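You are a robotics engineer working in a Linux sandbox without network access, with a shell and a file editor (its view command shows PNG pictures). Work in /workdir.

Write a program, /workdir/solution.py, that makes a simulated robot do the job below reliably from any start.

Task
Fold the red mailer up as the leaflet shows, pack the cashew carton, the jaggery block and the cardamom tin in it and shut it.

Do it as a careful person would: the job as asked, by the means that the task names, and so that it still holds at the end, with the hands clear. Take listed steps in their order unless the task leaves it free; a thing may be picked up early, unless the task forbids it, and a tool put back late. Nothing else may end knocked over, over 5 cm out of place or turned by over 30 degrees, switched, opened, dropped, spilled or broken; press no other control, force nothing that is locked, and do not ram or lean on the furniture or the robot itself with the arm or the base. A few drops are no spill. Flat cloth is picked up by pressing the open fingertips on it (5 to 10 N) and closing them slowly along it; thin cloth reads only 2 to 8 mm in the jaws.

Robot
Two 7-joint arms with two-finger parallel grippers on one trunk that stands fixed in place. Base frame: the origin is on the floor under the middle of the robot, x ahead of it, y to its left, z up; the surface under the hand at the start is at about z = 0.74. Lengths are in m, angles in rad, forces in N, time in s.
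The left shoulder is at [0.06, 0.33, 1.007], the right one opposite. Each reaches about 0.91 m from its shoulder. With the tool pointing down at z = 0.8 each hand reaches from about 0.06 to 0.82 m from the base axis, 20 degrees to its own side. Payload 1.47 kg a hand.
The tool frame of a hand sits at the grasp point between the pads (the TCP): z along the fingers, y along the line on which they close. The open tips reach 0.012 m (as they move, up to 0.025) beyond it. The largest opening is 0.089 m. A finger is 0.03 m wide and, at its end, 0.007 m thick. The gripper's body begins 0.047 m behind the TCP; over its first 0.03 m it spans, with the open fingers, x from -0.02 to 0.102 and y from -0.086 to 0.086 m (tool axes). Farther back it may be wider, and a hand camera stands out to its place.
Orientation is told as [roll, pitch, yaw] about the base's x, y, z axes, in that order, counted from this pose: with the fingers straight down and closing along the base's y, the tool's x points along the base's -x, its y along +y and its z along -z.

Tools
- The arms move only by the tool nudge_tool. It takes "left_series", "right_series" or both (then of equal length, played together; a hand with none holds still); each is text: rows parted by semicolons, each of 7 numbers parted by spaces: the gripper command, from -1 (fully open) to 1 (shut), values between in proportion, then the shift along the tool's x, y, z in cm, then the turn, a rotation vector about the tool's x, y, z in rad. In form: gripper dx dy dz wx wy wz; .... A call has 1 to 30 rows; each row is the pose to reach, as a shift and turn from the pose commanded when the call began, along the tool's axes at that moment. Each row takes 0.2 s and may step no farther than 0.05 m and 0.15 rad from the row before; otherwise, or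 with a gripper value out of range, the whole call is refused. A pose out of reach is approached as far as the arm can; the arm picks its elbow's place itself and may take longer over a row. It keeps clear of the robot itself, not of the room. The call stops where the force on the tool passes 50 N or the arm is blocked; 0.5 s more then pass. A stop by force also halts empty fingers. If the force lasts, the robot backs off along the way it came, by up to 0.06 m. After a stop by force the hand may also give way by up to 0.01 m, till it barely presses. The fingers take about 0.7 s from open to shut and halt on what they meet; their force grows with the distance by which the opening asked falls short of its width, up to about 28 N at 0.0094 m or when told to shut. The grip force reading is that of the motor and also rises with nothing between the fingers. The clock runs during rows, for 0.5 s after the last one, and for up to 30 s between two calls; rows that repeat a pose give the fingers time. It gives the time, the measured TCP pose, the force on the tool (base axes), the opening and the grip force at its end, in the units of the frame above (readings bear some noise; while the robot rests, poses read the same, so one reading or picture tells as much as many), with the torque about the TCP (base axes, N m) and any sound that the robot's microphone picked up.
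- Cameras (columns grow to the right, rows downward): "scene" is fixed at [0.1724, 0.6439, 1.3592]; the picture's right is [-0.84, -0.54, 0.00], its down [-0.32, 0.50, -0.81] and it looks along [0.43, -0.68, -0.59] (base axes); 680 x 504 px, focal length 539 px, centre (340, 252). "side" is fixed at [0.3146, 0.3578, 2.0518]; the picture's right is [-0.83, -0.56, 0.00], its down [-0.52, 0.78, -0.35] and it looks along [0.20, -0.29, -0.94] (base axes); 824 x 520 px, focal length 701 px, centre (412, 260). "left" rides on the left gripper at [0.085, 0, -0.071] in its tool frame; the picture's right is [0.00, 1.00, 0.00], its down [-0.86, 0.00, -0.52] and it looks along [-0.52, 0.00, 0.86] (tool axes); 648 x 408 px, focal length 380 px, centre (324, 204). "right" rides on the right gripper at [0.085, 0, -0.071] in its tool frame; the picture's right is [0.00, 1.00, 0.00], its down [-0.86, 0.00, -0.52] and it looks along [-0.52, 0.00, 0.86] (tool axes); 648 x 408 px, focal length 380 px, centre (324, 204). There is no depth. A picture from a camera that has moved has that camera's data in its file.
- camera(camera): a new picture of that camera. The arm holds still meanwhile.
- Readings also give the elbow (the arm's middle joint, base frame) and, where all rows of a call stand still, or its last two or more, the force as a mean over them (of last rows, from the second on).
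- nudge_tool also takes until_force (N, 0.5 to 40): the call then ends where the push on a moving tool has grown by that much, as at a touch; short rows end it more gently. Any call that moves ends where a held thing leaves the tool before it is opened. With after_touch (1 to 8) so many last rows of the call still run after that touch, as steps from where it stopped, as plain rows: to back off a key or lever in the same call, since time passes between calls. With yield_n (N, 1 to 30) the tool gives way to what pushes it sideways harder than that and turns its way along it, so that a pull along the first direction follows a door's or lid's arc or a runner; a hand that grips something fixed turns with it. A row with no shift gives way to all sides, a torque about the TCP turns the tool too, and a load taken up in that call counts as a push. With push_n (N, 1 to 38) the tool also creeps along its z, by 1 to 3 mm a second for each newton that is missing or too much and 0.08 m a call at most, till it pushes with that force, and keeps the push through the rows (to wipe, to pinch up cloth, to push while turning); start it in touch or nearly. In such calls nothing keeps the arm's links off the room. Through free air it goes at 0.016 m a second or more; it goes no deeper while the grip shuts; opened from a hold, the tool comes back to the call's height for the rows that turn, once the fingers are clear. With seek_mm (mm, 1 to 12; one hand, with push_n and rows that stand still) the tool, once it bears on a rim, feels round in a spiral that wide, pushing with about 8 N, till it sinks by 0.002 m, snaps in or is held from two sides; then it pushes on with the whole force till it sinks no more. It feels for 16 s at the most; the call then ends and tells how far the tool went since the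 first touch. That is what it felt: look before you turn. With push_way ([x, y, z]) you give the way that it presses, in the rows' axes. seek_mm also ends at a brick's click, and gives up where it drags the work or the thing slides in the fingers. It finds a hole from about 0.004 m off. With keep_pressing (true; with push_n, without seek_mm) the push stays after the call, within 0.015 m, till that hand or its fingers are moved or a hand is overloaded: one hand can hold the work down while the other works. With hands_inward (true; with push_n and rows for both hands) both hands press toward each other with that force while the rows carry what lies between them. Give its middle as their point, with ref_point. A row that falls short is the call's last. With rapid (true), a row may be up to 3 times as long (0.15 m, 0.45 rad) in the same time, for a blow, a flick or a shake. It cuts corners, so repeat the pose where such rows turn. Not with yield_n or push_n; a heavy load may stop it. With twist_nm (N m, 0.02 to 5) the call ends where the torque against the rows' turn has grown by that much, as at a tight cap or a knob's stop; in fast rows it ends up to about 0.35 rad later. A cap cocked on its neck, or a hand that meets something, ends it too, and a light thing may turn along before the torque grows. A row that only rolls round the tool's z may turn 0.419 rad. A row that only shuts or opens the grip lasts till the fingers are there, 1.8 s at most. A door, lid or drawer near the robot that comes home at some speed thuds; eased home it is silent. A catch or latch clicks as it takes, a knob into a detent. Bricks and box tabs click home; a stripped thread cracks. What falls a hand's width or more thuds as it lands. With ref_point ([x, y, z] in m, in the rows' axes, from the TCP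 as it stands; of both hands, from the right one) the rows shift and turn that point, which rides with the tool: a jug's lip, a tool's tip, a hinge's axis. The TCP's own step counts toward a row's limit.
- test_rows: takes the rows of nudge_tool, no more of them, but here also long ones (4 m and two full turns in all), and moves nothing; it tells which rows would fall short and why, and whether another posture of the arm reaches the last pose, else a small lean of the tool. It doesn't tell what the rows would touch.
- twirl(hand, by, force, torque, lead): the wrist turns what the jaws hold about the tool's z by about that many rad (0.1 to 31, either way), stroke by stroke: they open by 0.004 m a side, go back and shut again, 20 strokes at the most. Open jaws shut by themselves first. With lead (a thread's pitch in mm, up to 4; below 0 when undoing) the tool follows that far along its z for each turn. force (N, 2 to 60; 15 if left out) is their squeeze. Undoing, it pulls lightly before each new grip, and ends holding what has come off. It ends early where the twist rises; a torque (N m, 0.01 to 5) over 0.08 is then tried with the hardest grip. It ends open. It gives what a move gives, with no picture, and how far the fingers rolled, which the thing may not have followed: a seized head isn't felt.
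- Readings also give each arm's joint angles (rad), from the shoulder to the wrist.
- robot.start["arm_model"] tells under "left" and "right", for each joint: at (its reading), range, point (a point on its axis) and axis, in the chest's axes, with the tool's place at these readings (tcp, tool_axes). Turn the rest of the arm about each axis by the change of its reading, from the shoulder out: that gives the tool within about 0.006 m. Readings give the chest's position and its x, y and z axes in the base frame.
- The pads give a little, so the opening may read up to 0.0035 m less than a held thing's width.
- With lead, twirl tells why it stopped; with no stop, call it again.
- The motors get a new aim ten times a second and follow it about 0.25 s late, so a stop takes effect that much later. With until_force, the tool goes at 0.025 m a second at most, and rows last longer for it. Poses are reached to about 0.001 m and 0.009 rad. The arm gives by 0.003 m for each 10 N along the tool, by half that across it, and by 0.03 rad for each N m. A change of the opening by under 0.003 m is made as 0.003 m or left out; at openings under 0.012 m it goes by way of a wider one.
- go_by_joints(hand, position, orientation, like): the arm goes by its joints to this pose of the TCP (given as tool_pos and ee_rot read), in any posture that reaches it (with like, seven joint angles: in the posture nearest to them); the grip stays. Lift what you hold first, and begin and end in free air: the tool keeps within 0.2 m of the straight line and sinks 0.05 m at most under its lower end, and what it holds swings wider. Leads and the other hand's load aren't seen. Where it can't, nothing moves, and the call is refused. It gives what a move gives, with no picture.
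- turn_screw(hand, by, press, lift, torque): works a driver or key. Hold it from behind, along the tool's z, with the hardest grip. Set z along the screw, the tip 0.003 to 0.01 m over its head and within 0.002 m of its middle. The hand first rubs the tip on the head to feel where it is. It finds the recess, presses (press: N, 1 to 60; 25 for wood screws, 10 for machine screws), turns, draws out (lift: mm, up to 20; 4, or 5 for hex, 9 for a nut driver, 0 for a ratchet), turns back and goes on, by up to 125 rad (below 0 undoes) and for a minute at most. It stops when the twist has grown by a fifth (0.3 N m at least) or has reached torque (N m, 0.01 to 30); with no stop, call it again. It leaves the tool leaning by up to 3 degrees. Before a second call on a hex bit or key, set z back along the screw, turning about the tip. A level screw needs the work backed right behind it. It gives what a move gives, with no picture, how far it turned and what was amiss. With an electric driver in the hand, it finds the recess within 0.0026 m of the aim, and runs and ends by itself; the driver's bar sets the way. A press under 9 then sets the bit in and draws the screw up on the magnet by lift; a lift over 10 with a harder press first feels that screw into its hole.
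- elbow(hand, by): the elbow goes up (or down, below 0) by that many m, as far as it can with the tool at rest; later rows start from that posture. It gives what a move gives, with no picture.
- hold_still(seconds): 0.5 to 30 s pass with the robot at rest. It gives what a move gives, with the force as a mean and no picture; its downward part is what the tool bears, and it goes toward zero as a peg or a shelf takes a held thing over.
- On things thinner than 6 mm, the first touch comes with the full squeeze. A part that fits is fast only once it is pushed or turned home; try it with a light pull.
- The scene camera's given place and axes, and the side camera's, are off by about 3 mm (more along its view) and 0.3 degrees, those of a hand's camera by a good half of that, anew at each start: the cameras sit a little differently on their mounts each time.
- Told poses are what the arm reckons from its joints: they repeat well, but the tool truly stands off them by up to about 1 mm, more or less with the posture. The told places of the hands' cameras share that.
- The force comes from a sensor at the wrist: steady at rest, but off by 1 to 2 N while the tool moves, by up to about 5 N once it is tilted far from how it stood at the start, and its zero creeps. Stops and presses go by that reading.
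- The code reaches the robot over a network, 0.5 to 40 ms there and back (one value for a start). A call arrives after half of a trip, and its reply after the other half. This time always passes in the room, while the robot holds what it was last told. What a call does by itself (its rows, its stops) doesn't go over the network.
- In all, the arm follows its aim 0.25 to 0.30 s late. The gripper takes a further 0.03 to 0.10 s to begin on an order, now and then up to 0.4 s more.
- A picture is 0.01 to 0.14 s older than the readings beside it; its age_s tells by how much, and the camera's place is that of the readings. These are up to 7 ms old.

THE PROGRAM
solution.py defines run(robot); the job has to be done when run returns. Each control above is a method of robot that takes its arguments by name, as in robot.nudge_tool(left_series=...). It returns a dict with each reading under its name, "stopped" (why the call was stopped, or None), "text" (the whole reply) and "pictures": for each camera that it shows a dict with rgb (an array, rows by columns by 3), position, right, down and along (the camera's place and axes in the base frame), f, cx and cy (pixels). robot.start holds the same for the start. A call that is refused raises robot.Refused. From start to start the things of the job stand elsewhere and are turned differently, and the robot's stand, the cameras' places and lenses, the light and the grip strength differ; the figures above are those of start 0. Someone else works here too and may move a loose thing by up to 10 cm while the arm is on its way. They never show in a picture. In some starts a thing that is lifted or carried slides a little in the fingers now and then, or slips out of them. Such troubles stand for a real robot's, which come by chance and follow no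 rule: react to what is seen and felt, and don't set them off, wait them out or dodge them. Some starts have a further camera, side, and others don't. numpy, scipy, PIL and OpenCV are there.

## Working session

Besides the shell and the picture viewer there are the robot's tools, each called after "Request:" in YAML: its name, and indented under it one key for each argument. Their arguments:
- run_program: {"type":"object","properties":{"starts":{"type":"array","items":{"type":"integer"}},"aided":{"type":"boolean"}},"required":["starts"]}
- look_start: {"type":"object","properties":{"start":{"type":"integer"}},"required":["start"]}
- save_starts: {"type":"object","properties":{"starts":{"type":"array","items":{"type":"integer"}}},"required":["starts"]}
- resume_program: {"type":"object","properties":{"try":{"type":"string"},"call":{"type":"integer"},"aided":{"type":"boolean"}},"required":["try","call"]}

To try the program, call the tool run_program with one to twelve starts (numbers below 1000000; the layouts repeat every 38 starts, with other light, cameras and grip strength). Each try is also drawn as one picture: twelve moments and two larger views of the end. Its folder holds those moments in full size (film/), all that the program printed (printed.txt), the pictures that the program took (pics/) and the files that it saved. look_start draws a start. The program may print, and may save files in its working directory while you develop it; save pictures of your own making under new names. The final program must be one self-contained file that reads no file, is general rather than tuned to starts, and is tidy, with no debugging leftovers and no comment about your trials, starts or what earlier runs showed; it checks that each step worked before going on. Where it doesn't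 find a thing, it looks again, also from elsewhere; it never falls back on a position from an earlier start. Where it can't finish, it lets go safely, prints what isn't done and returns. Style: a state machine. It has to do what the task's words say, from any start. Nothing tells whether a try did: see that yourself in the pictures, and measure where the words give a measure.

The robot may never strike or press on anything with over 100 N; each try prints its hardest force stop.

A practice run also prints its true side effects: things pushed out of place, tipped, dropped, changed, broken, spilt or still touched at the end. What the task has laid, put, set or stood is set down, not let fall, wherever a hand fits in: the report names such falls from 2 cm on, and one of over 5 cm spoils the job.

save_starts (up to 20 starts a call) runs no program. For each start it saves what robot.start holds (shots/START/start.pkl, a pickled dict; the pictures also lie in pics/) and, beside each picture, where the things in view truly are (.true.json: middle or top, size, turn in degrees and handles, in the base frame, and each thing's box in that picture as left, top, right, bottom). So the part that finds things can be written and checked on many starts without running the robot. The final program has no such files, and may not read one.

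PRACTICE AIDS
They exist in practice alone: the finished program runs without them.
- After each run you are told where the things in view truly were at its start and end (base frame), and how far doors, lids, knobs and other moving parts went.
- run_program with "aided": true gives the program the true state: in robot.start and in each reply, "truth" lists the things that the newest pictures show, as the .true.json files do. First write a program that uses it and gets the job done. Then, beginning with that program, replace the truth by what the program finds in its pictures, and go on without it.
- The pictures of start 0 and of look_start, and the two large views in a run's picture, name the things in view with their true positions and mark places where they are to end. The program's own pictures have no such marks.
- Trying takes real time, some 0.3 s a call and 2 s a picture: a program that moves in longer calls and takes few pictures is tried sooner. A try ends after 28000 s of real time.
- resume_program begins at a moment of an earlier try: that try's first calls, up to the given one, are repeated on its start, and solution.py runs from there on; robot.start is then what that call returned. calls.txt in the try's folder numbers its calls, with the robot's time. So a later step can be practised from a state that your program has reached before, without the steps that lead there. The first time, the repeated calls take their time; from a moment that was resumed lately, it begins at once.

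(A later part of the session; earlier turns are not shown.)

View /tmp/v.png

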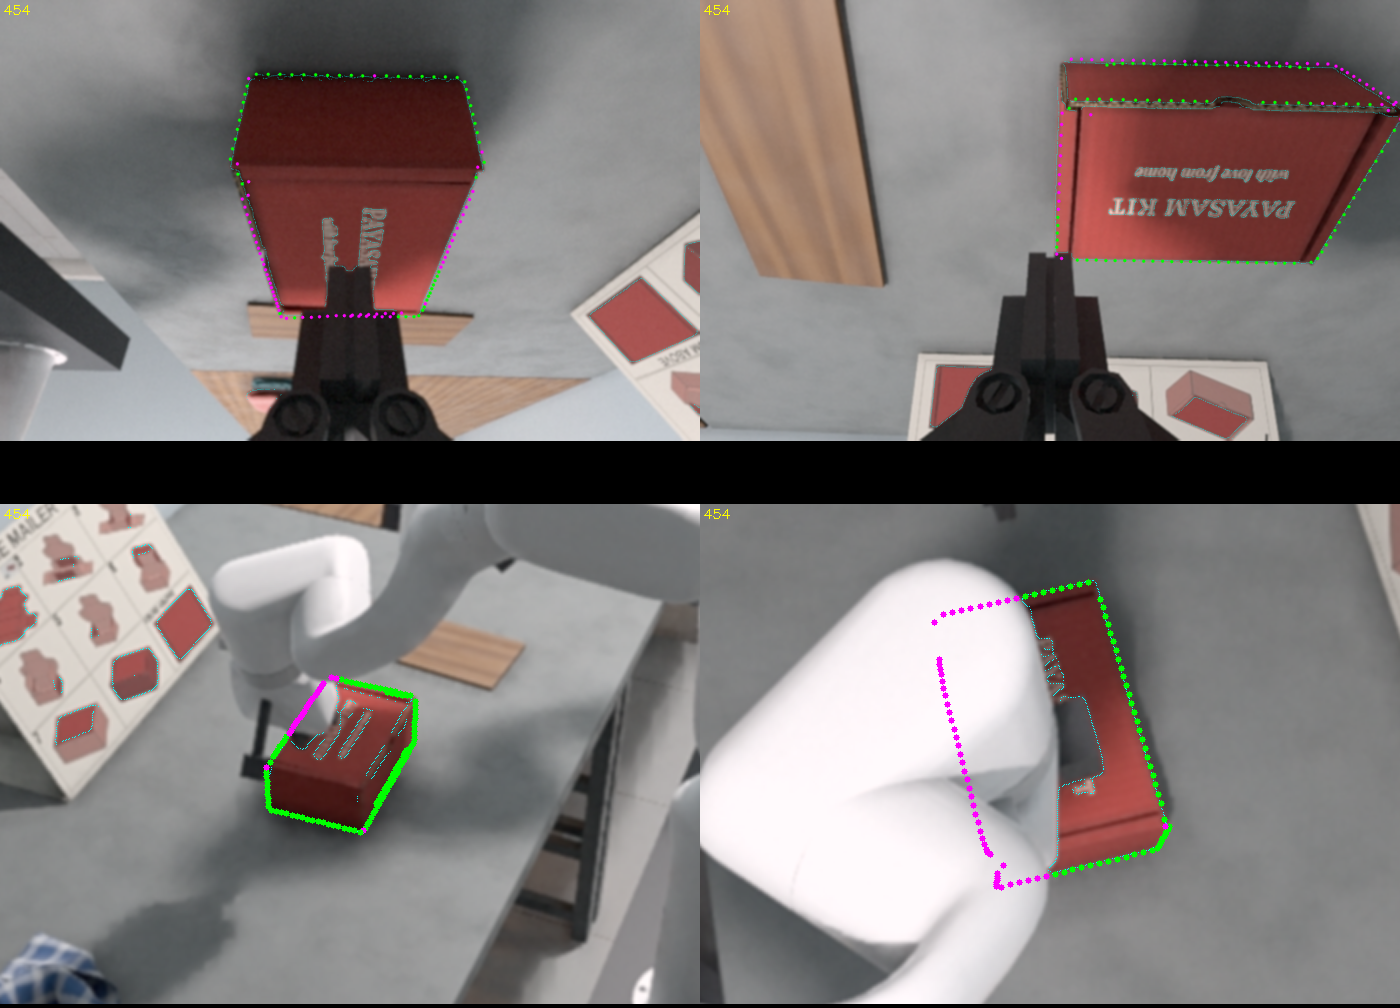

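```bash
cd /workdir && wc -l src/* && cat src/d_job.py
```

```text
   67 src/a_base.py
   93 src/b1_model.py
  337 src/b2_eyes.py
  269 src/c_hand.py
  762 src/d_job.py
 1528 total


# ---------------------------------------------------------------- folding moves

class Flap:
    """A panel as one hand folds it: by its far edge, `radius` from the crease at `hinge`.

    `way` is where the flat panel extends; `face` is how far ahead of and above the middle
    of the fingertips they meet the card.
    """

    def __init__(self, hand, hinge, way, radius, face, roll, out=0.0):
        self.hand, self.hinge, self.way, self.radius = hand, vec(*hinge, 0), vec(*way, 0), radius
        self.face, self.roll, self.out = face, roll, out

    def at(self, along, z):
        p = self.hand.leaned(pose(*(self.hinge + self.way * (along + self.face[0])), self.roll, self.out))
        return p + pose(z=max(z, dip(p) + 2))

    def behind(self, angle):
        """The pose that pushes the panel to this angle."""
        depth, slack = np.interp(angle, [20, 90], [22, 11]), np.interp(angle, [20, 45], [3, 0])
        radius = self.radius - (np.interp(angle, [90, 130], [depth, max(depth, self.radius - 115)]) if angle > 90 else 0)
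        height = CARD / 2 + radius * sin(angle) - (depth if angle <= 90 else CARD / 2 * cos(angle))
        return self.at(radius * cos(angle) + CARD / 2 * sin(angle) + slack, height - self.face[1])

    def arc(self, start, end, pace):
        """Poses that follow the edge from where the hand is, `pace` apart."""
        first = self.hand.aim()
        return [first + pose(*self.radius * (self.way * (cos(a) - cos(start)) + UP * (sin(a) - sin(start))))
                for a in steps(start, end, np.degrees(pace / self.radius))]

    def stroke(self, force, height, angle):
        """Push against the panel's edge, which lies this high, and lift it to this angle by friction."""
        hand, start = self.hand, np.degrees(np.arcsin(height / self.radius))
        along, z = self.radius * cos(start), max(height - 15, 0)
        hand.move(self.at(along + 14, z + 45), self.at(along + 8, z + 15))
        hand.move(self.at(along + 8, z) + pose(z=3), step=10)
        if height <= 15:
            hand.touch(10, 2)
        hand.shift(*-4 * self.way + UP * min(0.3, hand.give(-force * self.way)[2] - 0.5), step=5)
        for _ in range(3):
            hand.push(-force * self.way, *[hand.aim()] * 5)
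            miss = (hand.here() - self.at(along, 0))[:3] @ self.way
            if hand.force() @ self.way > force / 2 or miss < -5:
                break
        check(abs(miss) < 9 and hand.force() @ self.way > force / 2, 'the edge is not where it was seen')
        hand.push(-force * self.way, *self.arc(start, angle, 4))

    def pry(self, angle):
        """Lift the flat panel to this angle, stroke after stroke until the fingers still feel it there."""
        for attempt in range(5):
            self.stroke(13, min(attempt, 1) * 5, angle)
            if self.hand.force() @ self.way > 1.6:
                return
            self.leave(angle)
        raise Failed('the edge keeps slipping off the fingers')

    def leave(self, angle):
        self.hand.shift(*self.way * (24 + self.radius * (1 - cos(angle))))
        self.hand.settle()

    def crease(self, start, end, seconds):
        """Bend the panel well past upright and hold it there, so that it springs back less."""
        self.hand.move(*map(self.behind, [start, *steps(start, end, 6)]))
        self.hand.wait(seconds)
        self.hand.move(*map(self.behind, steps(end, 55, 9)))


def behind_ear(end, angle):
    """The pose that pushes the front (end -1) or back (end 1) ear to this angle."""
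    along, height, wall = 38, 24, 80
    return pose(SIDE + along * cos(angle) + CARD / 2 * sin(angle) + 12.7,
                end * (HALF_DEPTH + height * cos(wall) - along * sin(angle) * sin(wall) + 9 * cos(angle)),
                height * sin(wall) + along * sin(angle) * cos(wall) - 6.6,
                270, 32, -np.interp(angle, [10, 60], [0, 18]) * (end > 0))


def at_wall(x, z, gap):
    """Over a side wall, leaning so that the palm can press on its top."""
    return pose(x, 14, z, away=-20, gap=gap)


def astride_wall(angle):
    """One finger backs the outer wall; the other rolls the inner wall over to this angle from flat."""
    along = np.interp(angle, [100, 180, 220, 245], [28, 42, 50, 62])
    top = 45 + angle / 2
    inner = STRIP + 6.8 * cos(top) + along * cos(angle) + CARD / 2 * sin(angle)
    inner += np.interp(angle, [170, 190], [PAD_THICKNESS, 0])
    outer = np.interp(angle, [100, 180, 195, 215, 240], [160, 125, 118, 100, 98])
    z = WALL + CARD / 2 + 6.8 * sin(top) + along * sin(angle) - CARD / 2 * cos(angle)
    return at_wall((inner + outer) / 2, z + 4, outer - inner)


def holding_wing(fold, tilt, gap=0.0):
    return pose(LID_SIDE + 42 * cos(fold), *on_lid(tilt, 76, 42 * sin(fold)),
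                90 + fold, 15 * cos(fold), -12 * sin(fold) - tilt, gap)


def holding_tuck(tilt, fold, gap=0.0):
    return pose(52, *on_tuck(tilt, fold, 44), 270 - tilt - fold, 90, 0, gap)


def over_lid(y, z, lean, gap):
    """With the fingers closing along the mailer's depth and their lower corners at this height."""
    return pose(14, y, z + PAD_WIDTH / 2 * sin(25), 90, 25, -lean, gap)


def astride_tuck(tilt, fold, along, lean):
    """One fingertip is on the tuck flap, that far along it, and the other one on the lid."""
    tip = vec(*on_tuck(tilt, fold, along, CARD / 2))
    across, normal = vec(cos(lean), sin(lean)), vec(cos(tilt), sin(tilt))
    gap = np.clip((on_lid(tilt, 0, -CARD / 2) - tip) @ normal / (across @ normal), 30 if fold > 90 else 55, 85)
    return over_lid(*tip + across * gap / 2, lean, gap)


def leaning(point, roll, lean, gap):
    """Leaning toward the camera's side, so that the pads stay upright; their corners keep off the ground."""
    return pose(*point, roll, -lean * sin(roll), -lean * cos(roll), gap) + pose(z=max(PAD_WIDTH / 2 * sin(abs(lean)) - 6, 0))


def finished(side):
    """The folds of a finished side wall."""
    return {f'{side} {name}': angle for name, angle in (('wall', 90), ('top', 84), ('inner', 96), ('front ear', 90), ('back ear', 90))}


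SIDE_VIEW = pose(125, -15, 150, 270, 25)
BACK_VIEW = pose(170, 70, 190, 270, 15)
FRONT_VIEW = pose(100, -70, 200, 0, 0, -8)
PACKING_VIEW = pose(170, -15, 170, 270, 22)
INSIDE_VIEW = pose(0, 0, 172, 0, 0, -3, FULL_GAP)
BOX_PLAN = along_outline(PANELS['base'].outline, 20)
FLAT_PLAN = np.vstack([along_outline(panel.outline, 20) for panel in PANELS.values()])


# ---------------------------------------------------------------- the job

Grasp = namedtuple('Grasp', 'pose width lean')
Stage = namedtuple('Stage', 'visits folds undone')  # folds: what a trouble may have left half done
UNFOLDED, UNSHUT = 'the mailer is not folded up, packed or shut', 'the mailer is not shut'
LID_FLAPS = ('left wing', 'right wing', 'tuck')
STATES = {
    'survey': Stage(4, (), UNFOLDED),
    'raise_front': Stage(4, (), UNFOLDED),
    'square_up': Stage(5, (), UNFOLDED),
    'raise_back': Stage(6, ('base',), UNFOLDED),
    'fold_left_ears': Stage(3, ('left front ear', 'left back ear'), UNFOLDED),
    'fold_right_ears': Stage(3, ('right front ear', 'right back ear'), UNFOLDED),
    'raise_right_wall': Stage(3, finished('right'), UNFOLDED),
    'close_right_wall': Stage(3, finished('right'), UNFOLDED),
    'slide_over': Stage(3, (), UNFOLDED),
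    'close_left_wall': Stage(4, finished('left'), UNFOLDED),
    'pack': Stage(26, (), 'the goods are not all packed and the mailer is not shut'),
    'slide_away': Stage(3, (), UNSHUT),
    'fold_wings': Stage(3, LID_FLAPS, UNSHUT),
    'crease_tuck': Stage(6, LID_FLAPS, UNSHUT),
    'shut_lid': Stage(6, LID_FLAPS, UNSHUT)}


class Job:
    """The state machine: each state does one step, checks it and names the next state."""

    def __init__(self, robot):
        self.robot, self.mailer = robot, Mailer()
        self.eyes = Eyes(robot, self.mailer)
        readings = dict(robot.start)
        self.hands = self.left, self.right = [Hand(robot, name, self.mailer, readings) for name in ('left', 'right')]
        self.goods, self.packed = {}, []
        self.board = self.work_place = None
        self.visits, self.corrections = Counter(), Counter()

    def run(self, state='survey'):
        troubled = False
        while state != 'done' and self.visits[state] < STATES[state].visits:
            try:
                if troubled and state != 'survey':
                    self.take_stock(STATES[state].folds)
                following, troubled = getattr(self, state)(), False
            except (Failed, self.robot.Refused) as trouble:
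                print(f'{state}: {trouble}')
                following, troubled = state, True
                self.let_go()
            self.visits[state] += 1
            state = following
        if state == 'done':
            print('The mailer is folded, packed and shut.')
        else:
            self.let_go()
            print('Not done:', STATES[state].undone)

    def let_go(self):
        """Set down what is carried and take both hands off the work, last the one that holds it."""
        for hand in sorted(self.hands, key=lambda hand: hand.force()[2] + 20 * (hand.pinching and hand is self.right)):
            try:
                if hand.pressing:
                    hand.let_up()
                hand.settle()
                if hand.holds_load():
                    hand.touch(hand.aim()[2], 3)
                hand.release(45)
                p = hand.aim()
                hand.move(hand.leaned(pose(*p[:2], max(p[2], 150), *p[3:])), step=20)
                hand.move(hand.leaned(pose(*station(0)[:3], *p[3:])))
            except (Failed, self.robot.Refused) as trouble:
                print(f'letting go: {trouble}')

    def take_stock(self, folds):
        """After a trouble, look at the mailer from above on both sides."""
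        for hand in self.hands:
            hand.rearrange(hand.home())
        x, y, _ = self.mailer.place
        drive({hand: [hand.leaned(hand.on_bench(hand.sign * x + 130, y - 20, 290, 270))] for hand in self.hands})
        self.look({name: self.mailer.folds[name] for name in folds})

    def look(self, folds=None):
        """Measure the mailer anew, expecting these folds. Returns how far it had moved."""
        before = self.mailer.place
        self.eyes.find_mailer(folds or {})
        return norm((self.mailer.place - before) * (1, 1, 2))

    def clear_path(self, plan, room, depth, yaw, most_right):
        """A way for the mailer's plan to a place that leaves `room` free of the goods board."""
        def clearance(points, place):
            return -max(cv2.pointPolygonTest(self.board, tuple(p), True) for p in placed(points, place))

        start = self.mailer.place
        least = min(12, clearance(plan, start) - 2)
        for x in np.arange(most_right, -400, -10):
            goal = vec(x, depth, yaw)
            for bulge in (0, 30, 60, 90) if clearance(room, goal) > 12 else ():
                path = [start + (goal - start) * t - vec(bulge * sin(180 * t), 0, 0) for t in steps(0, 1, 0.1)]
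                if all(clearance(plan, place) > least for place in path):
                    return path
        raise Failed('no room for the mailer beside the goods')

    def survey(self):
        for hand in self.hands:
            hand.rearrange(hand.on_bench(*vec(200, 390, 290) + self.visits['survey'] * vec(-40, 50, 20), gap=hand.gap))
        self.goods, self.board = self.eyes.find_everything()
        return 'raise_front'

    def raise_front(self):
        x, y, yaw = self.mailer.place
        faces_right = yaw > 0.6 * np.degrees(np.arctan2(-x, y))
        folder, holder = self.hands[::-1] if faces_right else self.hands
        edge = Flap(folder, (-27, -HALF_DEPTH), (0, -1), WALL, (15, 0), 180)
        spot = pose(60, 22, 10, 180, 28)
        for _ in range(3):
            drive({holder: [holder.leaned(spot) + pose(50, 30, 90)], folder: [edge.at(WALL + 14, 130)]})
            if self.look() < 15:
                break
        holder.move(holder.leaned(spot) + pose(z=25))
        holder.hold_down(holder.leaned(spot), 38)
        check(self.look() < 15, 'the mailer has moved')
        if self.mailer.folds['front'] < 16:
            edge.pry(50)
            edge.leave(50)
        wall = Flap(folder, (55, -HALF_DEPTH), (0, -1), WALL, (15, 0), 180)
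        folder.move(wall.at(WALL + 8, 45), wall.at(WALL + 8, 4), step=20)
        wall.crease(20, 140, 8 + 8 * self.visits['raise_front'])
        folder.move(folder.leaned(pose(55, -100, 110, 180)), folder.leaned(pose(70, -10, 210, 180)))
        holder.let_up()
        holder.move(holder.leaned(pose(170, 60, 170, 180, 10)))
        self.look({'front': 78})
        check(self.mailer.folds['front'] > 62, 'the front wall does not stay up')
        return 'square_up'

    def square_up(self):
        """Slide the mailer by its front wall to where both hands can work on it."""
        hand, place = self.left, self.mailer.place
        depth = max(np.clip(place[1], 480, 510), placed(FLAT_PLAN, place)[:, 1].min() + 55)
        room = np.vstack([FLAT_PLAN, [(275, -20), (275, 0), (275, 20)]])
        path = self.clear_path(FLAT_PLAN, room, depth, 0, -110)
        grip = pose(25, -HALF_DEPTH, 35, 90)
        self.right.untwist()
        self.right.move(self.right.on_bench(190, 470, 200, 90))
        hand.untwist()
        hand.move(grip + pose(0, -9, 60, gap=60))
        hand.move(grip + pose(0, -9, gap=60), step=20)
        hand.pinch(grip)
        check(1.5 < hand.opening() < 6, 'the front wall is not between the fingers')
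        hand.carry(path)
        hand.release(75)
        self.work_place = path[-1]
        return 'raise_back'

    def raise_back(self):
        """The back wall is lifted by the far edge of a lid wing, which gives the longest lever."""
        left, right = self.hands
        folds = self.mailer.folds
        edge = Flap(left, (108, HALF_DEPTH), (0, 1), 167, (PAD_THICKNESS, 0), 290)
        left.park(270)
        drive({left: [BACK_VIEW], right: [pose(110, 0, 130, 90, 22, gap=30)]})
        self.look()
        if norm((self.mailer.place - self.work_place) * (1, 1, 3)) > 30 and folds['back'] < 45:
            return 'square_up'
        self.hold_base(right, 90, 28)
        folds['base'] = 0
        self.look()
        for attempt in range(6):
            height = max(WALL * sin(folds['back']) + 99 * sin(folds['back'] + folds['lid']), 0)
            if height > 52:
                break
            check(attempt < 5, 'the back wall does not come off the table')
            left.move(edge.at(185, 120))
            edge.stroke(8.5, height, 42)
            if height > 7:
                left.move(*[p + pose(z=-4, roll=-12, out=8) * min(1, i / 4) for i, p in enumerate(edge.arc(42, 80, 10), 1)])
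                left.move(edge.at(120, 130))
            left.move(edge.at(185, 110), BACK_VIEW)
            self.look({'back': 24 if height > 7 else 8, 'lid': 2})
< truncated lines 319-483 >
...ck(7 < hand.opening() < 13, 'the right wall is not between the fingers')

    def slide_over(self):
        """Use the room that the right side has left, and go on holding the mailer by that wall."""
        plan = along_outline([(-235, -60), (95, -60), (95, 60), (-235, 60)], 20)
        room = along_outline([(0, -60), (215, -60), (215, 125), (0, 125)], 20)
        path = self.clear_path(plan, room, self.mailer.place[1], 4, -80)
        self.left.park(180)
        self.hold_right_wall()
        self.right.carry(path)
        self.look()
        return 'close_left_wall'

    def close_left_wall(self):
        if not self.is_closed('left'):
            if not self.right.pinching:
                self.left.park(180)
                self.hold_right_wall()
            self.raise_strip(self.left)
            self.roll_wall(self.left)
            self.right.release()
        drive({hand: [FRONT_VIEW] for hand in self.hands})
        self.look({'front': 90, 'back': 90, 'left wall': 90})
        check(self.is_closed('left'), 'the left wall has sprung open')
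        return 'pack'

    def in_mailer(self, name):
        """Where one of the goods lies in the mailer and how it is turned from how it should lie, or None."""
        x, y, _ = self.right.local(self.goods[name][:3])
        half = GOODS[name].symmetry / 2
        if abs(x) < SIDE and abs(y) < HALF_DEPTH:
            return vec(x, y, (self.goods[name][3] - self.mailer.yaw - 90 + half) % (2 * half) - half)

    def is_placed(self, name):
        """Whether it lies where it leaves room for the other goods and for the lid's flaps."""
        place, slack = self.in_mailer(name), vec(9, 9, 10) + self.corrections[name] * vec(2, 2, 15)
        return place is not None and np.all(np.abs(place - (*GOODS[name].spot, 0)) < slack)

    def has_room(self, p, name):
        """Whether the right hand gets to p, clear of the mailer, its upright lid and all other goods."""
        points = hand_points(p)
        blocks = [(vec(0, 0, 0), 0, (190, 122, 142)), (vec(0, 80, 165), 0, (284, 60, 180))]
        blocks += [(self.right.local(place[:3]), place[3] - self.mailer.yaw, GOODS[other].size)
                   for other, place in self.goods.items() if other != name]
        return self.right.reaches(p) and points[-16:, 2].min() > 25 and not any(
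            np.all(np.abs((points - middle) @ turned(z=yaw)) < vec(*size) / 2 + 4, axis=1).any() for middle, yaw, size in blocks)

    def grasp_for(self, name):
        """The best grip on one of the goods; if possible, the one in which it goes into the mailer."""
        good, place = GOODS[name], self.goods[name]
        if self.in_mailer(name) is not None:
            x, y, turn = self.in_mailer(name)
            roll = -turn if turn < 38 else good.symmetry - turn
            return Grasp(pose(x, y, place[2] + 5, roll, -x / 4, -12 - max(y, 0) / 3, good.size[1] + 12), good.size[1], good.lean)
        grasps = [Grasp(leaning(self.right.local(place[:3]), roll, lean, min(width + 26, FULL_GAP)), width, lean)
                  for lean in (good.lean, *sorted(range(-40, 41, 4), key=abs))
                  for width, turn in ((good.size[1], 90), (good.size[0], 0))
                  for roll in self.rolls(self.mailer.yaw - place[3] + turn, good.symmetry)]
        for grasp in grasps:
            if all(self.has_room(drawn_back(grasp.pose, distance), name) for distance in (0, 45)):
                return grasp
        raise Failed(f'the {name} is out of reach')

    def rolls(self, roll, symmetry):
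        """All rolls of the right hand that are as good as this one for a thing of this symmetry."""
        return np.arange((roll + 8) % symmetry - 8, 300 + self.mailer.yaw, symmetry)

    def travel(self, p, name):
        """Take the right hand to p, on its errand for one of the goods, by the least crowded of a few ways."""
        def crowding(way):
            return sum(not self.has_room(row, name) for row in hand.rows(way, 15))

        hand, start = self.right, self.right.aim()
        beside = [station(roll, hand.gap) + pose(40) for roll in (start[3], p[3])]
        ways = [[p], [pose(*start[:3], *p[3:]), p], [pose(*p[:3], *start[3:]), p], [*beside, p]]
        hand.move(*min(ways, key=crowding), step=35)

    def locate(self, name):
        """Find one of the goods: from above where it was, else from higher up and elsewhere. Returns how far it had moved."""
        hand, before = self.right, self.goods[name]
        x, y, z = hand.local(before[:3])
        close = INSIDE_VIEW if x < SIDE else drawn_back(hand.leaned(pose(max(x, 190), y, z, 0, 0, -8, FULL_GAP)), 115)
        for view in (close, pose(max(x, 225), y - 40, 270, gap=FULL_GAP), INSIDE_VIEW, pose(170, -90, 250, gap=FULL_GAP)):
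            self.travel(hand.leaned(view), name)
            place = self.eyes.find_good(name, before, self.eyes.views(['right'] if view is close else CAMERAS))
            if place is not None:
                self.goods[name] = place
                return norm((place - before)[:2])
        raise Failed(f'the {name} is not to be seen')

    def pick(self, name):
        """Take one of the goods, with a last look on the way down. Returns the grasp, or None if it has been moved."""
        hand, grasp = self.right, self.grasp_for(name)
        p, before = grasp.pose, self.goods[name]
        self.travel(drawn_back(p, 95), name)
        if self.in_mailer(name) is None:
            hand.move(drawn_back(p, 45), step=25)
            place = self.eyes.find_good(name, before, self.eyes.views(['right']))
            if place is None or norm((place - before)[:2]) > 10:
                hand.move(drawn_back(p, 95))
                return None
            p = p + pose(*hand.local(place[:3]) - hand.local(before[:3]))
        hand.move(drawn_back(p, 45), drawn_back(p, 22), step=20)
        check(not hand.move(p, step=5, until_force=6) or hand.here()[2] < p[2] + 6, f'the fingers do not get round the {name}')
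        p[2] = hand.aim()[2]
        hand.move(opened(p, grasp.width + 6), step=5)
        hand.move(*[opened(p, grasp.width - 5)] * 2)
        check(-3.5 < hand.opening() - grasp.width < 7, f'the {name} is not between the fingers')
        hand.loaded = True
        hand.shift(z=34, step=15)
        return grasp

    def set_down(self, name, p, slide=0):
        hand = self.right
        check(hand.holds_load(), f'the {name} slipped out')
        self.goods[name] = vec(*placed(p[:2], self.mailer.place), p[2], self.mailer.yaw + 90)
        hand.move(p + pose(z=26), step=15)
        hand.move(p - pose(z=12), step=4, until_force=3)
        hand.loaded = False
        p = hand.here() + pose(0, slide, 1)
        hand.move(p, step=4)
        p = opened(p, hand.opening() + 9)
        hand.move(p, p)
        hand.move(drawn_back(p, 100), step=20)

    def pack(self):
        """One step for the next of the goods: bring it nearer, put it in its place, or find it there."""
        name = next((name for name in GOODS if name not in self.packed), None)
        if name is None:
            return 'slide_away'
        if norm(self.left.aim() - PACKING_VIEW) > 40:
            self.right.park(0, FULL_GAP)
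            self.left.park(270)
            self.left.move(PACKING_VIEW)
        for _ in range(3):
            if self.locate(name) < 20:
                break
        if self.in_mailer(name) is not None:
            if self.look() > 5:
                return 'pack'
            if self.is_placed(name):
                self.packed.append(name)
                return 'pack'
            self.corrections[name] += 1
            if abs(self.right.local(self.goods[name][:3])[0]) > 49:
                self.draw_off_wall(name)
                return 'pack'
        if grasp := self.pick(name):
            if (grasp.width, grasp.lean) == (GOODS[name].size[1], GOODS[name].lean):
                self.put_in(name)
            else:
                self.bring_nearer(name, grasp)
        return 'pack'

    def put_in(self, name):
        hand, good = self.right, GOODS[name]
        x, y = good.spot[0], good.spot[1] - good.slide

        def held(*point, out=0.0):
            return pose(*point, 0, out, -good.lean, hand.gap)

        if self.in_mailer(name) is None:
            self.travel(held(200, -20, 52), name)
            self.look()
            check(hand.holds_load(), f'the {name} slipped out')
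            hand.move(held(180, -12, 102), held(x * 0.7, min(y, -5), 102, out=-x / 4), step=35)
        self.set_down(name, held(x, y, CARD + good.size[2] / 2 + 3, out=-x / 4), good.slide)

    def bring_nearer(self, name, grasp):
        """Set what the hand holds on the table beside the mailer, turned so that it can be taken in the right grip."""
        hand, good, start = self.right, GOODS[name], self.right.aim()
        rolls = sorted(self.rolls(90 * (grasp.width != good.size[1]), good.symmetry), key=lambda roll: abs(roll - start[3]))
        for goal in [leaning((182, y, good.size[2] / 2), roll, grasp.lean, hand.gap) for y in (-20, -80) for roll in rolls]:
            if self.has_room(opened(goal, grasp.width + 26), name):
                self.travel(pose(*goal[:2], start[2], *goal[3:]), name)
                self.set_down(name, goal)
                hand.park(0, FULL_GAP)
                return
        raise Failed(f'no free place for the {name}')

    def draw_off_wall(self, name):
        """Press the fingertips on one of the goods in the mailer and draw it inward, so that a finger fits beside it."""
        hand, height = self.right, GOODS[name].size[2]
        x, y, _ = hand.local(self.goods[name][:3])
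        start = leaning((np.clip(x, -53, 53), y + 12, height + 20), 0, 12 + max(y, 0) / 3, 16)
        self.travel(drawn_back(start, 70), name)
        if not hand.move(start, step=5, until_force=4):
            hand.touch(20, 4)
        check(hand.here()[2] - dip(start) < 2 * height + 8, f'the fingers do not get to the {name}')
        start = hand.here() + pose(*hand.give(-9 * UP))
        hand.move(start, start + pose(-0.7 * x, -0.5 * y), step=3)
        hand.move(drawn_back(hand.aim(), 90), step=20)

    def slide_away(self):
        """Make room in front of the mailer for the wrists, which will come forward with the lid."""
        x, _, yaw = self.mailer.place
        self.hold_right_wall(20)
        self.right.carry(self.clear_path(BOX_PLAN, BOX_PLAN, 565, yaw, x))
        self.right.release()
        return 'fold_wings'

    def fold_wings(self):
        """Both hands fold the wings in and bring the lid down until they are between the side walls."""
        def both(*poses):
            drive(dict.fromkeys(self.hands, poses))

        folds = self.mailer.folds
        for hand in self.hands:
            hand.park(90, 60)
        both(holding_wing(0, 0, 60) + pose(50, -12, 30))
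        self.look()
        starts = {hand: vec(folds[hand.name + ' wing'], folds['back'] + folds['lid'] - 90) for hand in self.hands}
        grips = {hand: holding_wing(*start, 60 - start[0] / 3) for hand, start in starts.items()}
        drive({hand: [drawn_back(p, 35), p, *[opened(p, 0)] * 3] for hand, p in grips.items()}, step=20)
        check(all(1.5 < hand.opening() < 6 for hand in self.hands), 'a wing is not between the fingers')
        drive({hand: [holding_wing(*angles) for angles in np.linspace(start, (97, max(start[1], 0)), 16)[1:]]
               for hand, start in starts.items()})
        both(*[holding_wing(97, tilt) for tilt in steps(max(starts[self.left][1], 0), 35, 5)])
        check(all(norm(hand.force()) < 12 for hand in self.hands), 'a wing is caught on its wall')
        folds.update({'lid': 35, 'left wing': 88, 'right wing': 88})
        self.left.pinching = True
        self.leave_wing(self.right)
        return 'crease_tuck'

    def leave_wing(self, hand):
        p = holding_wing(92, self.mailer.folds['lid'], 20)
        hand.pinching = False
        hand.move(p, p, drawn_back(p, 34), drawn_back(p, 34) + pose(65, 0, 20), pose(190, -30, 170, 180, 0, -5))

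    def crease_tuck(self):
        hand, folds = self.right, self.mailer.folds
        if min(folds['left wing'], folds['right wing']) < 75:
            return 'fold_wings'
        start = folds['lid'], folds['tuck']
        hand.park(180)
        hand.move(drawn_back(holding_tuck(*start, 50), 70))
        hand.move(holding_tuck(*start, 50), *[holding_tuck(*start)] * 3, step=25)
        check(1.5 < hand.opening() < 6, 'the tuck flap is not between the fingers')
        if self.left.pinching:
            self.leave_wing(self.left)
        self.back_up_mailer()
        hand.move(*[holding_tuck(*angles) for angles in [*steps(start, (55, 30), 5), *steps((55, 30), (52, 98), 7)]])
        hand.wait(4)
        hand.move(*[holding_tuck(*angles) for angles in steps((52, 98), (38 if start[0] < 50 else 24, 58), 6)])
        check(hand.opening() > 1.5, 'the tuck flap slipped out of the fingers')
        hand.release(60)
        hand.move(pose(110, -25, 205, 130, 45, 0, 55))
        self.look({'lid': 36, 'tuck': 55})
        check(self.tuck_is_ready(), 'the lid and its tuck flap do not stay as they were bent')
        return 'shut_lid'

    def tuck_is_ready(self):
        return self.mailer.folds['lid'] < 55 and self.mailer.folds['lid'] + self.mailer.folds['tuck'] > 70

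    def back_up_mailer(self):
        """Set the left fingers behind the back wall, so that the mailer cannot slide away."""
        stop = pose(0, HALF_DEPTH + 15.5, 45, 180, 42, 20)
        if norm(self.left.aim() - stop) > 40:
            self.left.park(180)
            self.left.move(pose(165, 0, 140, 180), pose(150, 110, 100, 180, 30, 20), stop + pose(0, 25))
        self.left.move(stop, step=6)

    def shut_lid(self):
        """One finger bends the tuck flap in behind the front wall while the other brings the lid down."""
        hand, folds = self.right, self.mailer.folds
        stages = [(33, 30, 50, 0), (39, 70, 48, 0), (44, 95, 42, 6), (50, 112, 38, 12), (60, 117, 33, 12), (72, 110, 18, 6)]
        tucked = folds['lid'] > 55 and folds['tuck'] > 78
        if not tucked and not self.tuck_is_ready():
            return 'crease_tuck'
        self.back_up_mailer()
        hand.move(astride_tuck(*stages[0]) + pose(z=10))
        hand.settle()
        if not tucked:
            hand.move(*[astride_tuck(*stage) for a, b in zip(stages, stages[1:]) for stage in np.linspace(a, b, 5)[1:]])
        hand.move(over_lid(-44, 84, -2, 36), over_lid(-52, 84, -12, 44), step=5)
        hand.touch(30 + 12 * self.visits['shut_lid'], 25)
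        lowest = hand.here()[2] - dip(hand.here())
        hand.shift(z=85)
        drive({hand: [FRONT_VIEW], self.left: [self.left.aim() + pose(40, 30, 50), pose(170, 40, 170, 200, 20), SIDE_VIEW]})
        folds.update({'lid': 90, 'tuck': 89})
        self.look()
        check(lowest < WALL + 7 and folds['lid'] > 79, 'the lid is not down')
        return 'done'


def run(robot):
    Job(robot).run()
```

```bash
cd /workdir && sed -n 319,484p src/d_job.py
```

```text
        self.look({'back': 73, 'lid': 8})
        check(folds['back'] > 60, 'the back wall does not stay up')
        return 'fold_left_ears'

    def hold_base(self, hand, roll, force):
        spot = hand.leaned(pose(25, -3, 10, roll, 22, gap=30), (1, 0))
        hand.move(spot + pose(z=85), spot + pose(z=25), step=30)
        hand.settle()
        hand.hold_down(spot, force)

    def fold_ears(self, hand):
        """Bend both ears of this side in until they stay there; the other hand holds the base."""
        ears = {f'{hand.name} back ear': 1, f'{hand.name} front ear': -1}
        for seconds in (4, 10):
            for end in [end for name, end in ears.items() if self.mailer.folds[name] < 72]:
                start = behind_ear(end, 0)
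                hand.move(pose(200, 0, 110, 270, 32), start + pose(55, 25 * end, 60), start + pose(10, 22 * end),
                          *[behind_ear(end, angle) for angle in np.linspace(0, 158, 12)])
                hand.wait(seconds)
                hand.move(*[behind_ear(end, angle) for angle in (125, 92, 60)], behind_ear(end, 60) + pose(50, 0, 70))
            hand.move(SIDE_VIEW)
            self.look(dict.fromkeys(ears, 86))
            if all(self.mailer.folds[name] >= 72 for name in ears):
                return
        raise Failed('an ear does not stay in')

    def fold_left_ears(self):
        self.left.park(270)
        self.right.park(90)
        self.hold_base(self.right, 90, 18)
        self.fold_ears(self.left)
        self.right.let_up()
        self.right.move(pose(25, -3, 100, 90, 22))
        return 'fold_right_ears'

    def fold_right_ears(self):
        self.right.park(270)
        self.left.park(270)
        self.hold_base(self.left, 270, 36)
        self.fold_ears(self.right)
        return 'raise_right_wall'

    def raise_strip(self, hand):
        """Pry the inner wall off the table, pinch it and haul the outer wall up by it."""
        def hauling(angle, gap=0.0):
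            return pose(94 + 74 * cos(angle), -8, 30 + 71 * sin(angle), away=-angle / 18, gap=gap)

        folds = self.mailer.folds
        wall, top, inner = (f'{hand.name} {name}' for name in ('wall', 'top', 'inner'))
        if folds[wall] > 25:
            hand.park(0)
            return
        if folds[top] + folds[inner] < 35:
            edge = Flap(hand, (163, 0), (1, 0), 72, (15, 0), 90)
            hand.park(90)
            edge.pry(45)
            hand.move(pose(200, 0, 50, 90), pose(162, 0, 50, 90), step=12)
            hand.move(pose(240, 0, 50, 90), pose(240, 0, 85, 90))
        else:
            hand.park(0)
        hand.move(pose(192, -8, 85, gap=85))
        hand.move(pose(192, -8, 7, gap=85), pose(186, -8, 7, gap=82), pose(177, -8, 26, gap=60),
                  hauling(0, 20), hauling(0), hauling(0), step=20)
        check(1.5 < hand.opening() < 8, 'the inner wall is not between the fingers')
        hand.move(*map(hauling, steps(0, 82, 8)))
        hand.move(hauling(82, 40), hauling(55, 60), hauling(55, 60) + pose(z=55), pose(190, -60, 170))
        self.look({wall: 36, inner: 43})
        check(folds[wall] > 25, f'the {wall} did not come up')

    def roll_wall(self, hand, halfway=lambda: None):
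        """Roll the inner wall over the ears and squeeze it until its tabs click into their slots."""
        if self.mailer.folds[f'{hand.name} top'] + self.mailer.folds[f'{hand.name} inner'] < 90:
            hand.move(at_wall(250, 140, 65) + pose(roll=15), at_wall(250, 59, 65) + pose(roll=15), at_wall(170, 84, 65),
                      *map(astride_wall, np.linspace(100, 200, 11)))
        else:  # already creased: the outer finger pushes the wall up under the inner one
            hand.move(*[at_wall(x, z, 80) + pose(out=35) for x, z in ((140, 140), (140, 55), (68, 70))], astride_wall(205))
        halfway()
        hand.clicks = 0
        hand.move(*map(astride_wall, steps(200, 245, 4.5)))
        hand.pinching = True
        for gap in (30, 21, 9, 0):
            hand.move(*[at_wall(95.3 - max(gap + 2, 10.5) / 2, 15, gap)] * 2, step=2)
        self.press_tabs(hand)
        hand.pinching = False
        hand.move(at_wall(SIDE, 18, 13), step=5)
        p = at_wall(SIDE, 18, 36) if hand.clicks >= 2 else at_wall(SIDE - 15, 18, 71)
        hand.move(p, p, p + pose(0, -20, 85), step=25)
        check(hand.clicks >= 2, f'the tabs of the {hand.name} wall did not click home')
        self.mailer.folds.update(finished(hand.name))

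    def press_tabs(self, hand):
        """The palm presses the wall down and rocks on it, so that the friction of the pads takes none of the force."""
        def press(force, gap, rock):
            tips = vec(0, 47, -57)  # from where the palm bears
            lead = hand.give(-force / stiffness * UP) * vec(0.7, 0.6, 1)
            hand.move(*[at_wall(SIDE, 15, gap) + pose(*turned(rock) @ tips - tips + lead, away=-rock)] * 2, step=3)

        stiffness = 1.1
        rocking = [(35, 7, 5), (37, 7, -5), (39, 7, 5), (39, 7, -5), (38, 13, 0), (38, 0, 5), (41, 7, -5), (20, 7, 0)]
        for force, gap, rock in [(20, 7, 0), (30, 7, 0)] + 5 * rocking:
            if hand.clicks >= 2:
                press(22, 13, 0)
                hand.wait(4)
                return
            try:
                press(force, gap, rock)
                stiffness = max(stiffness * max(hand.force()[2] / force, 0.8), 0.5)
            except Stopped:
                stiffness *= 1.2

    def is_closed(self, side):
        """Only a wall that is held by its tabs stands upright."""
        closed = self.mailer.folds[f'{side} wall'] > 78
        if closed:
            self.mailer.folds.update(finished(side))
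        return closed

    def raise_right_wall(self):
        if not self.left.pressing:
            self.hold_base(self.left, 270, 36)
        self.raise_strip(self.right)
        self.left.let_up()
        self.left.move(pose(20, -3, 110, 270, 22), pose(0, -10, 170, 270, 10))
        self.look()
        return 'close_right_wall'

    def close_right_wall(self):
        """The left hand draws the left ears down, which stands both end walls up, while the right one rolls."""
        hand = self.left

        def draw(gap, depth, force):
            hand.move(opened(hand.aim(), gap) - pose(z=depth), step=1)
            hand.push(-force * UP, *[hand.aim()] * 4)

        if self.is_closed('right'):
            return 'slide_over'
        self.right.park(15, 65)
        hand.move(pose(SIDE, 0, 150, 270, gap=72), pose(SIDE, 0, 95, 270, gap=72))
        hand.move(pose(SIDE, 0, 78, 270, gap=72), step=10)
        check(hand.touch(15, 3), 'the fingers did not meet the ears')
        draw(72, 0, 9)
        draw(48, 4, 7)
        self.roll_wall(self.right, lambda: draw(26, 6, 9))
        self.right.move(FRONT_VIEW + pose(60))
        hand.let_up()
        hand.move(pose(SIDE, 0, 130, 270), SIDE_VIEW)
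        self.look({'front': 87, 'back': 87, 'right wall': 90})
        check(self.is_closed('right'), 'the right wall has sprung open')
        return 'slide_over'

    def hold_right_wall(self, lean=5):
        hand = self.right
        grip = hand.leaned(pose(SIDE, -8, 36, away=-lean), (0, -1))
        hand.park(0, 40)
        hand.move(opened(grip, 40) + pose(z=64))
        hand.settle()
        hand.pinch(grip)
        check(7 < hand.opening() < 13, 'the right wall is not between the fingers')

    def slide_over(self):
        """Use the room that the right side has left, and go on holding the mailer by that wall."""
        plan = along_outline([(-235, -60), (95, -60), (95, 60), (-235, 60)], 20)
        room = along_outline([(0, -60), (215, -60), (215, 125), (0, 125)], 20)
        path = self.clear_path(plan, room, self.mailer.place[1], 4, -80)
        self.left.park(180)
        self.hold_right_wall()
```

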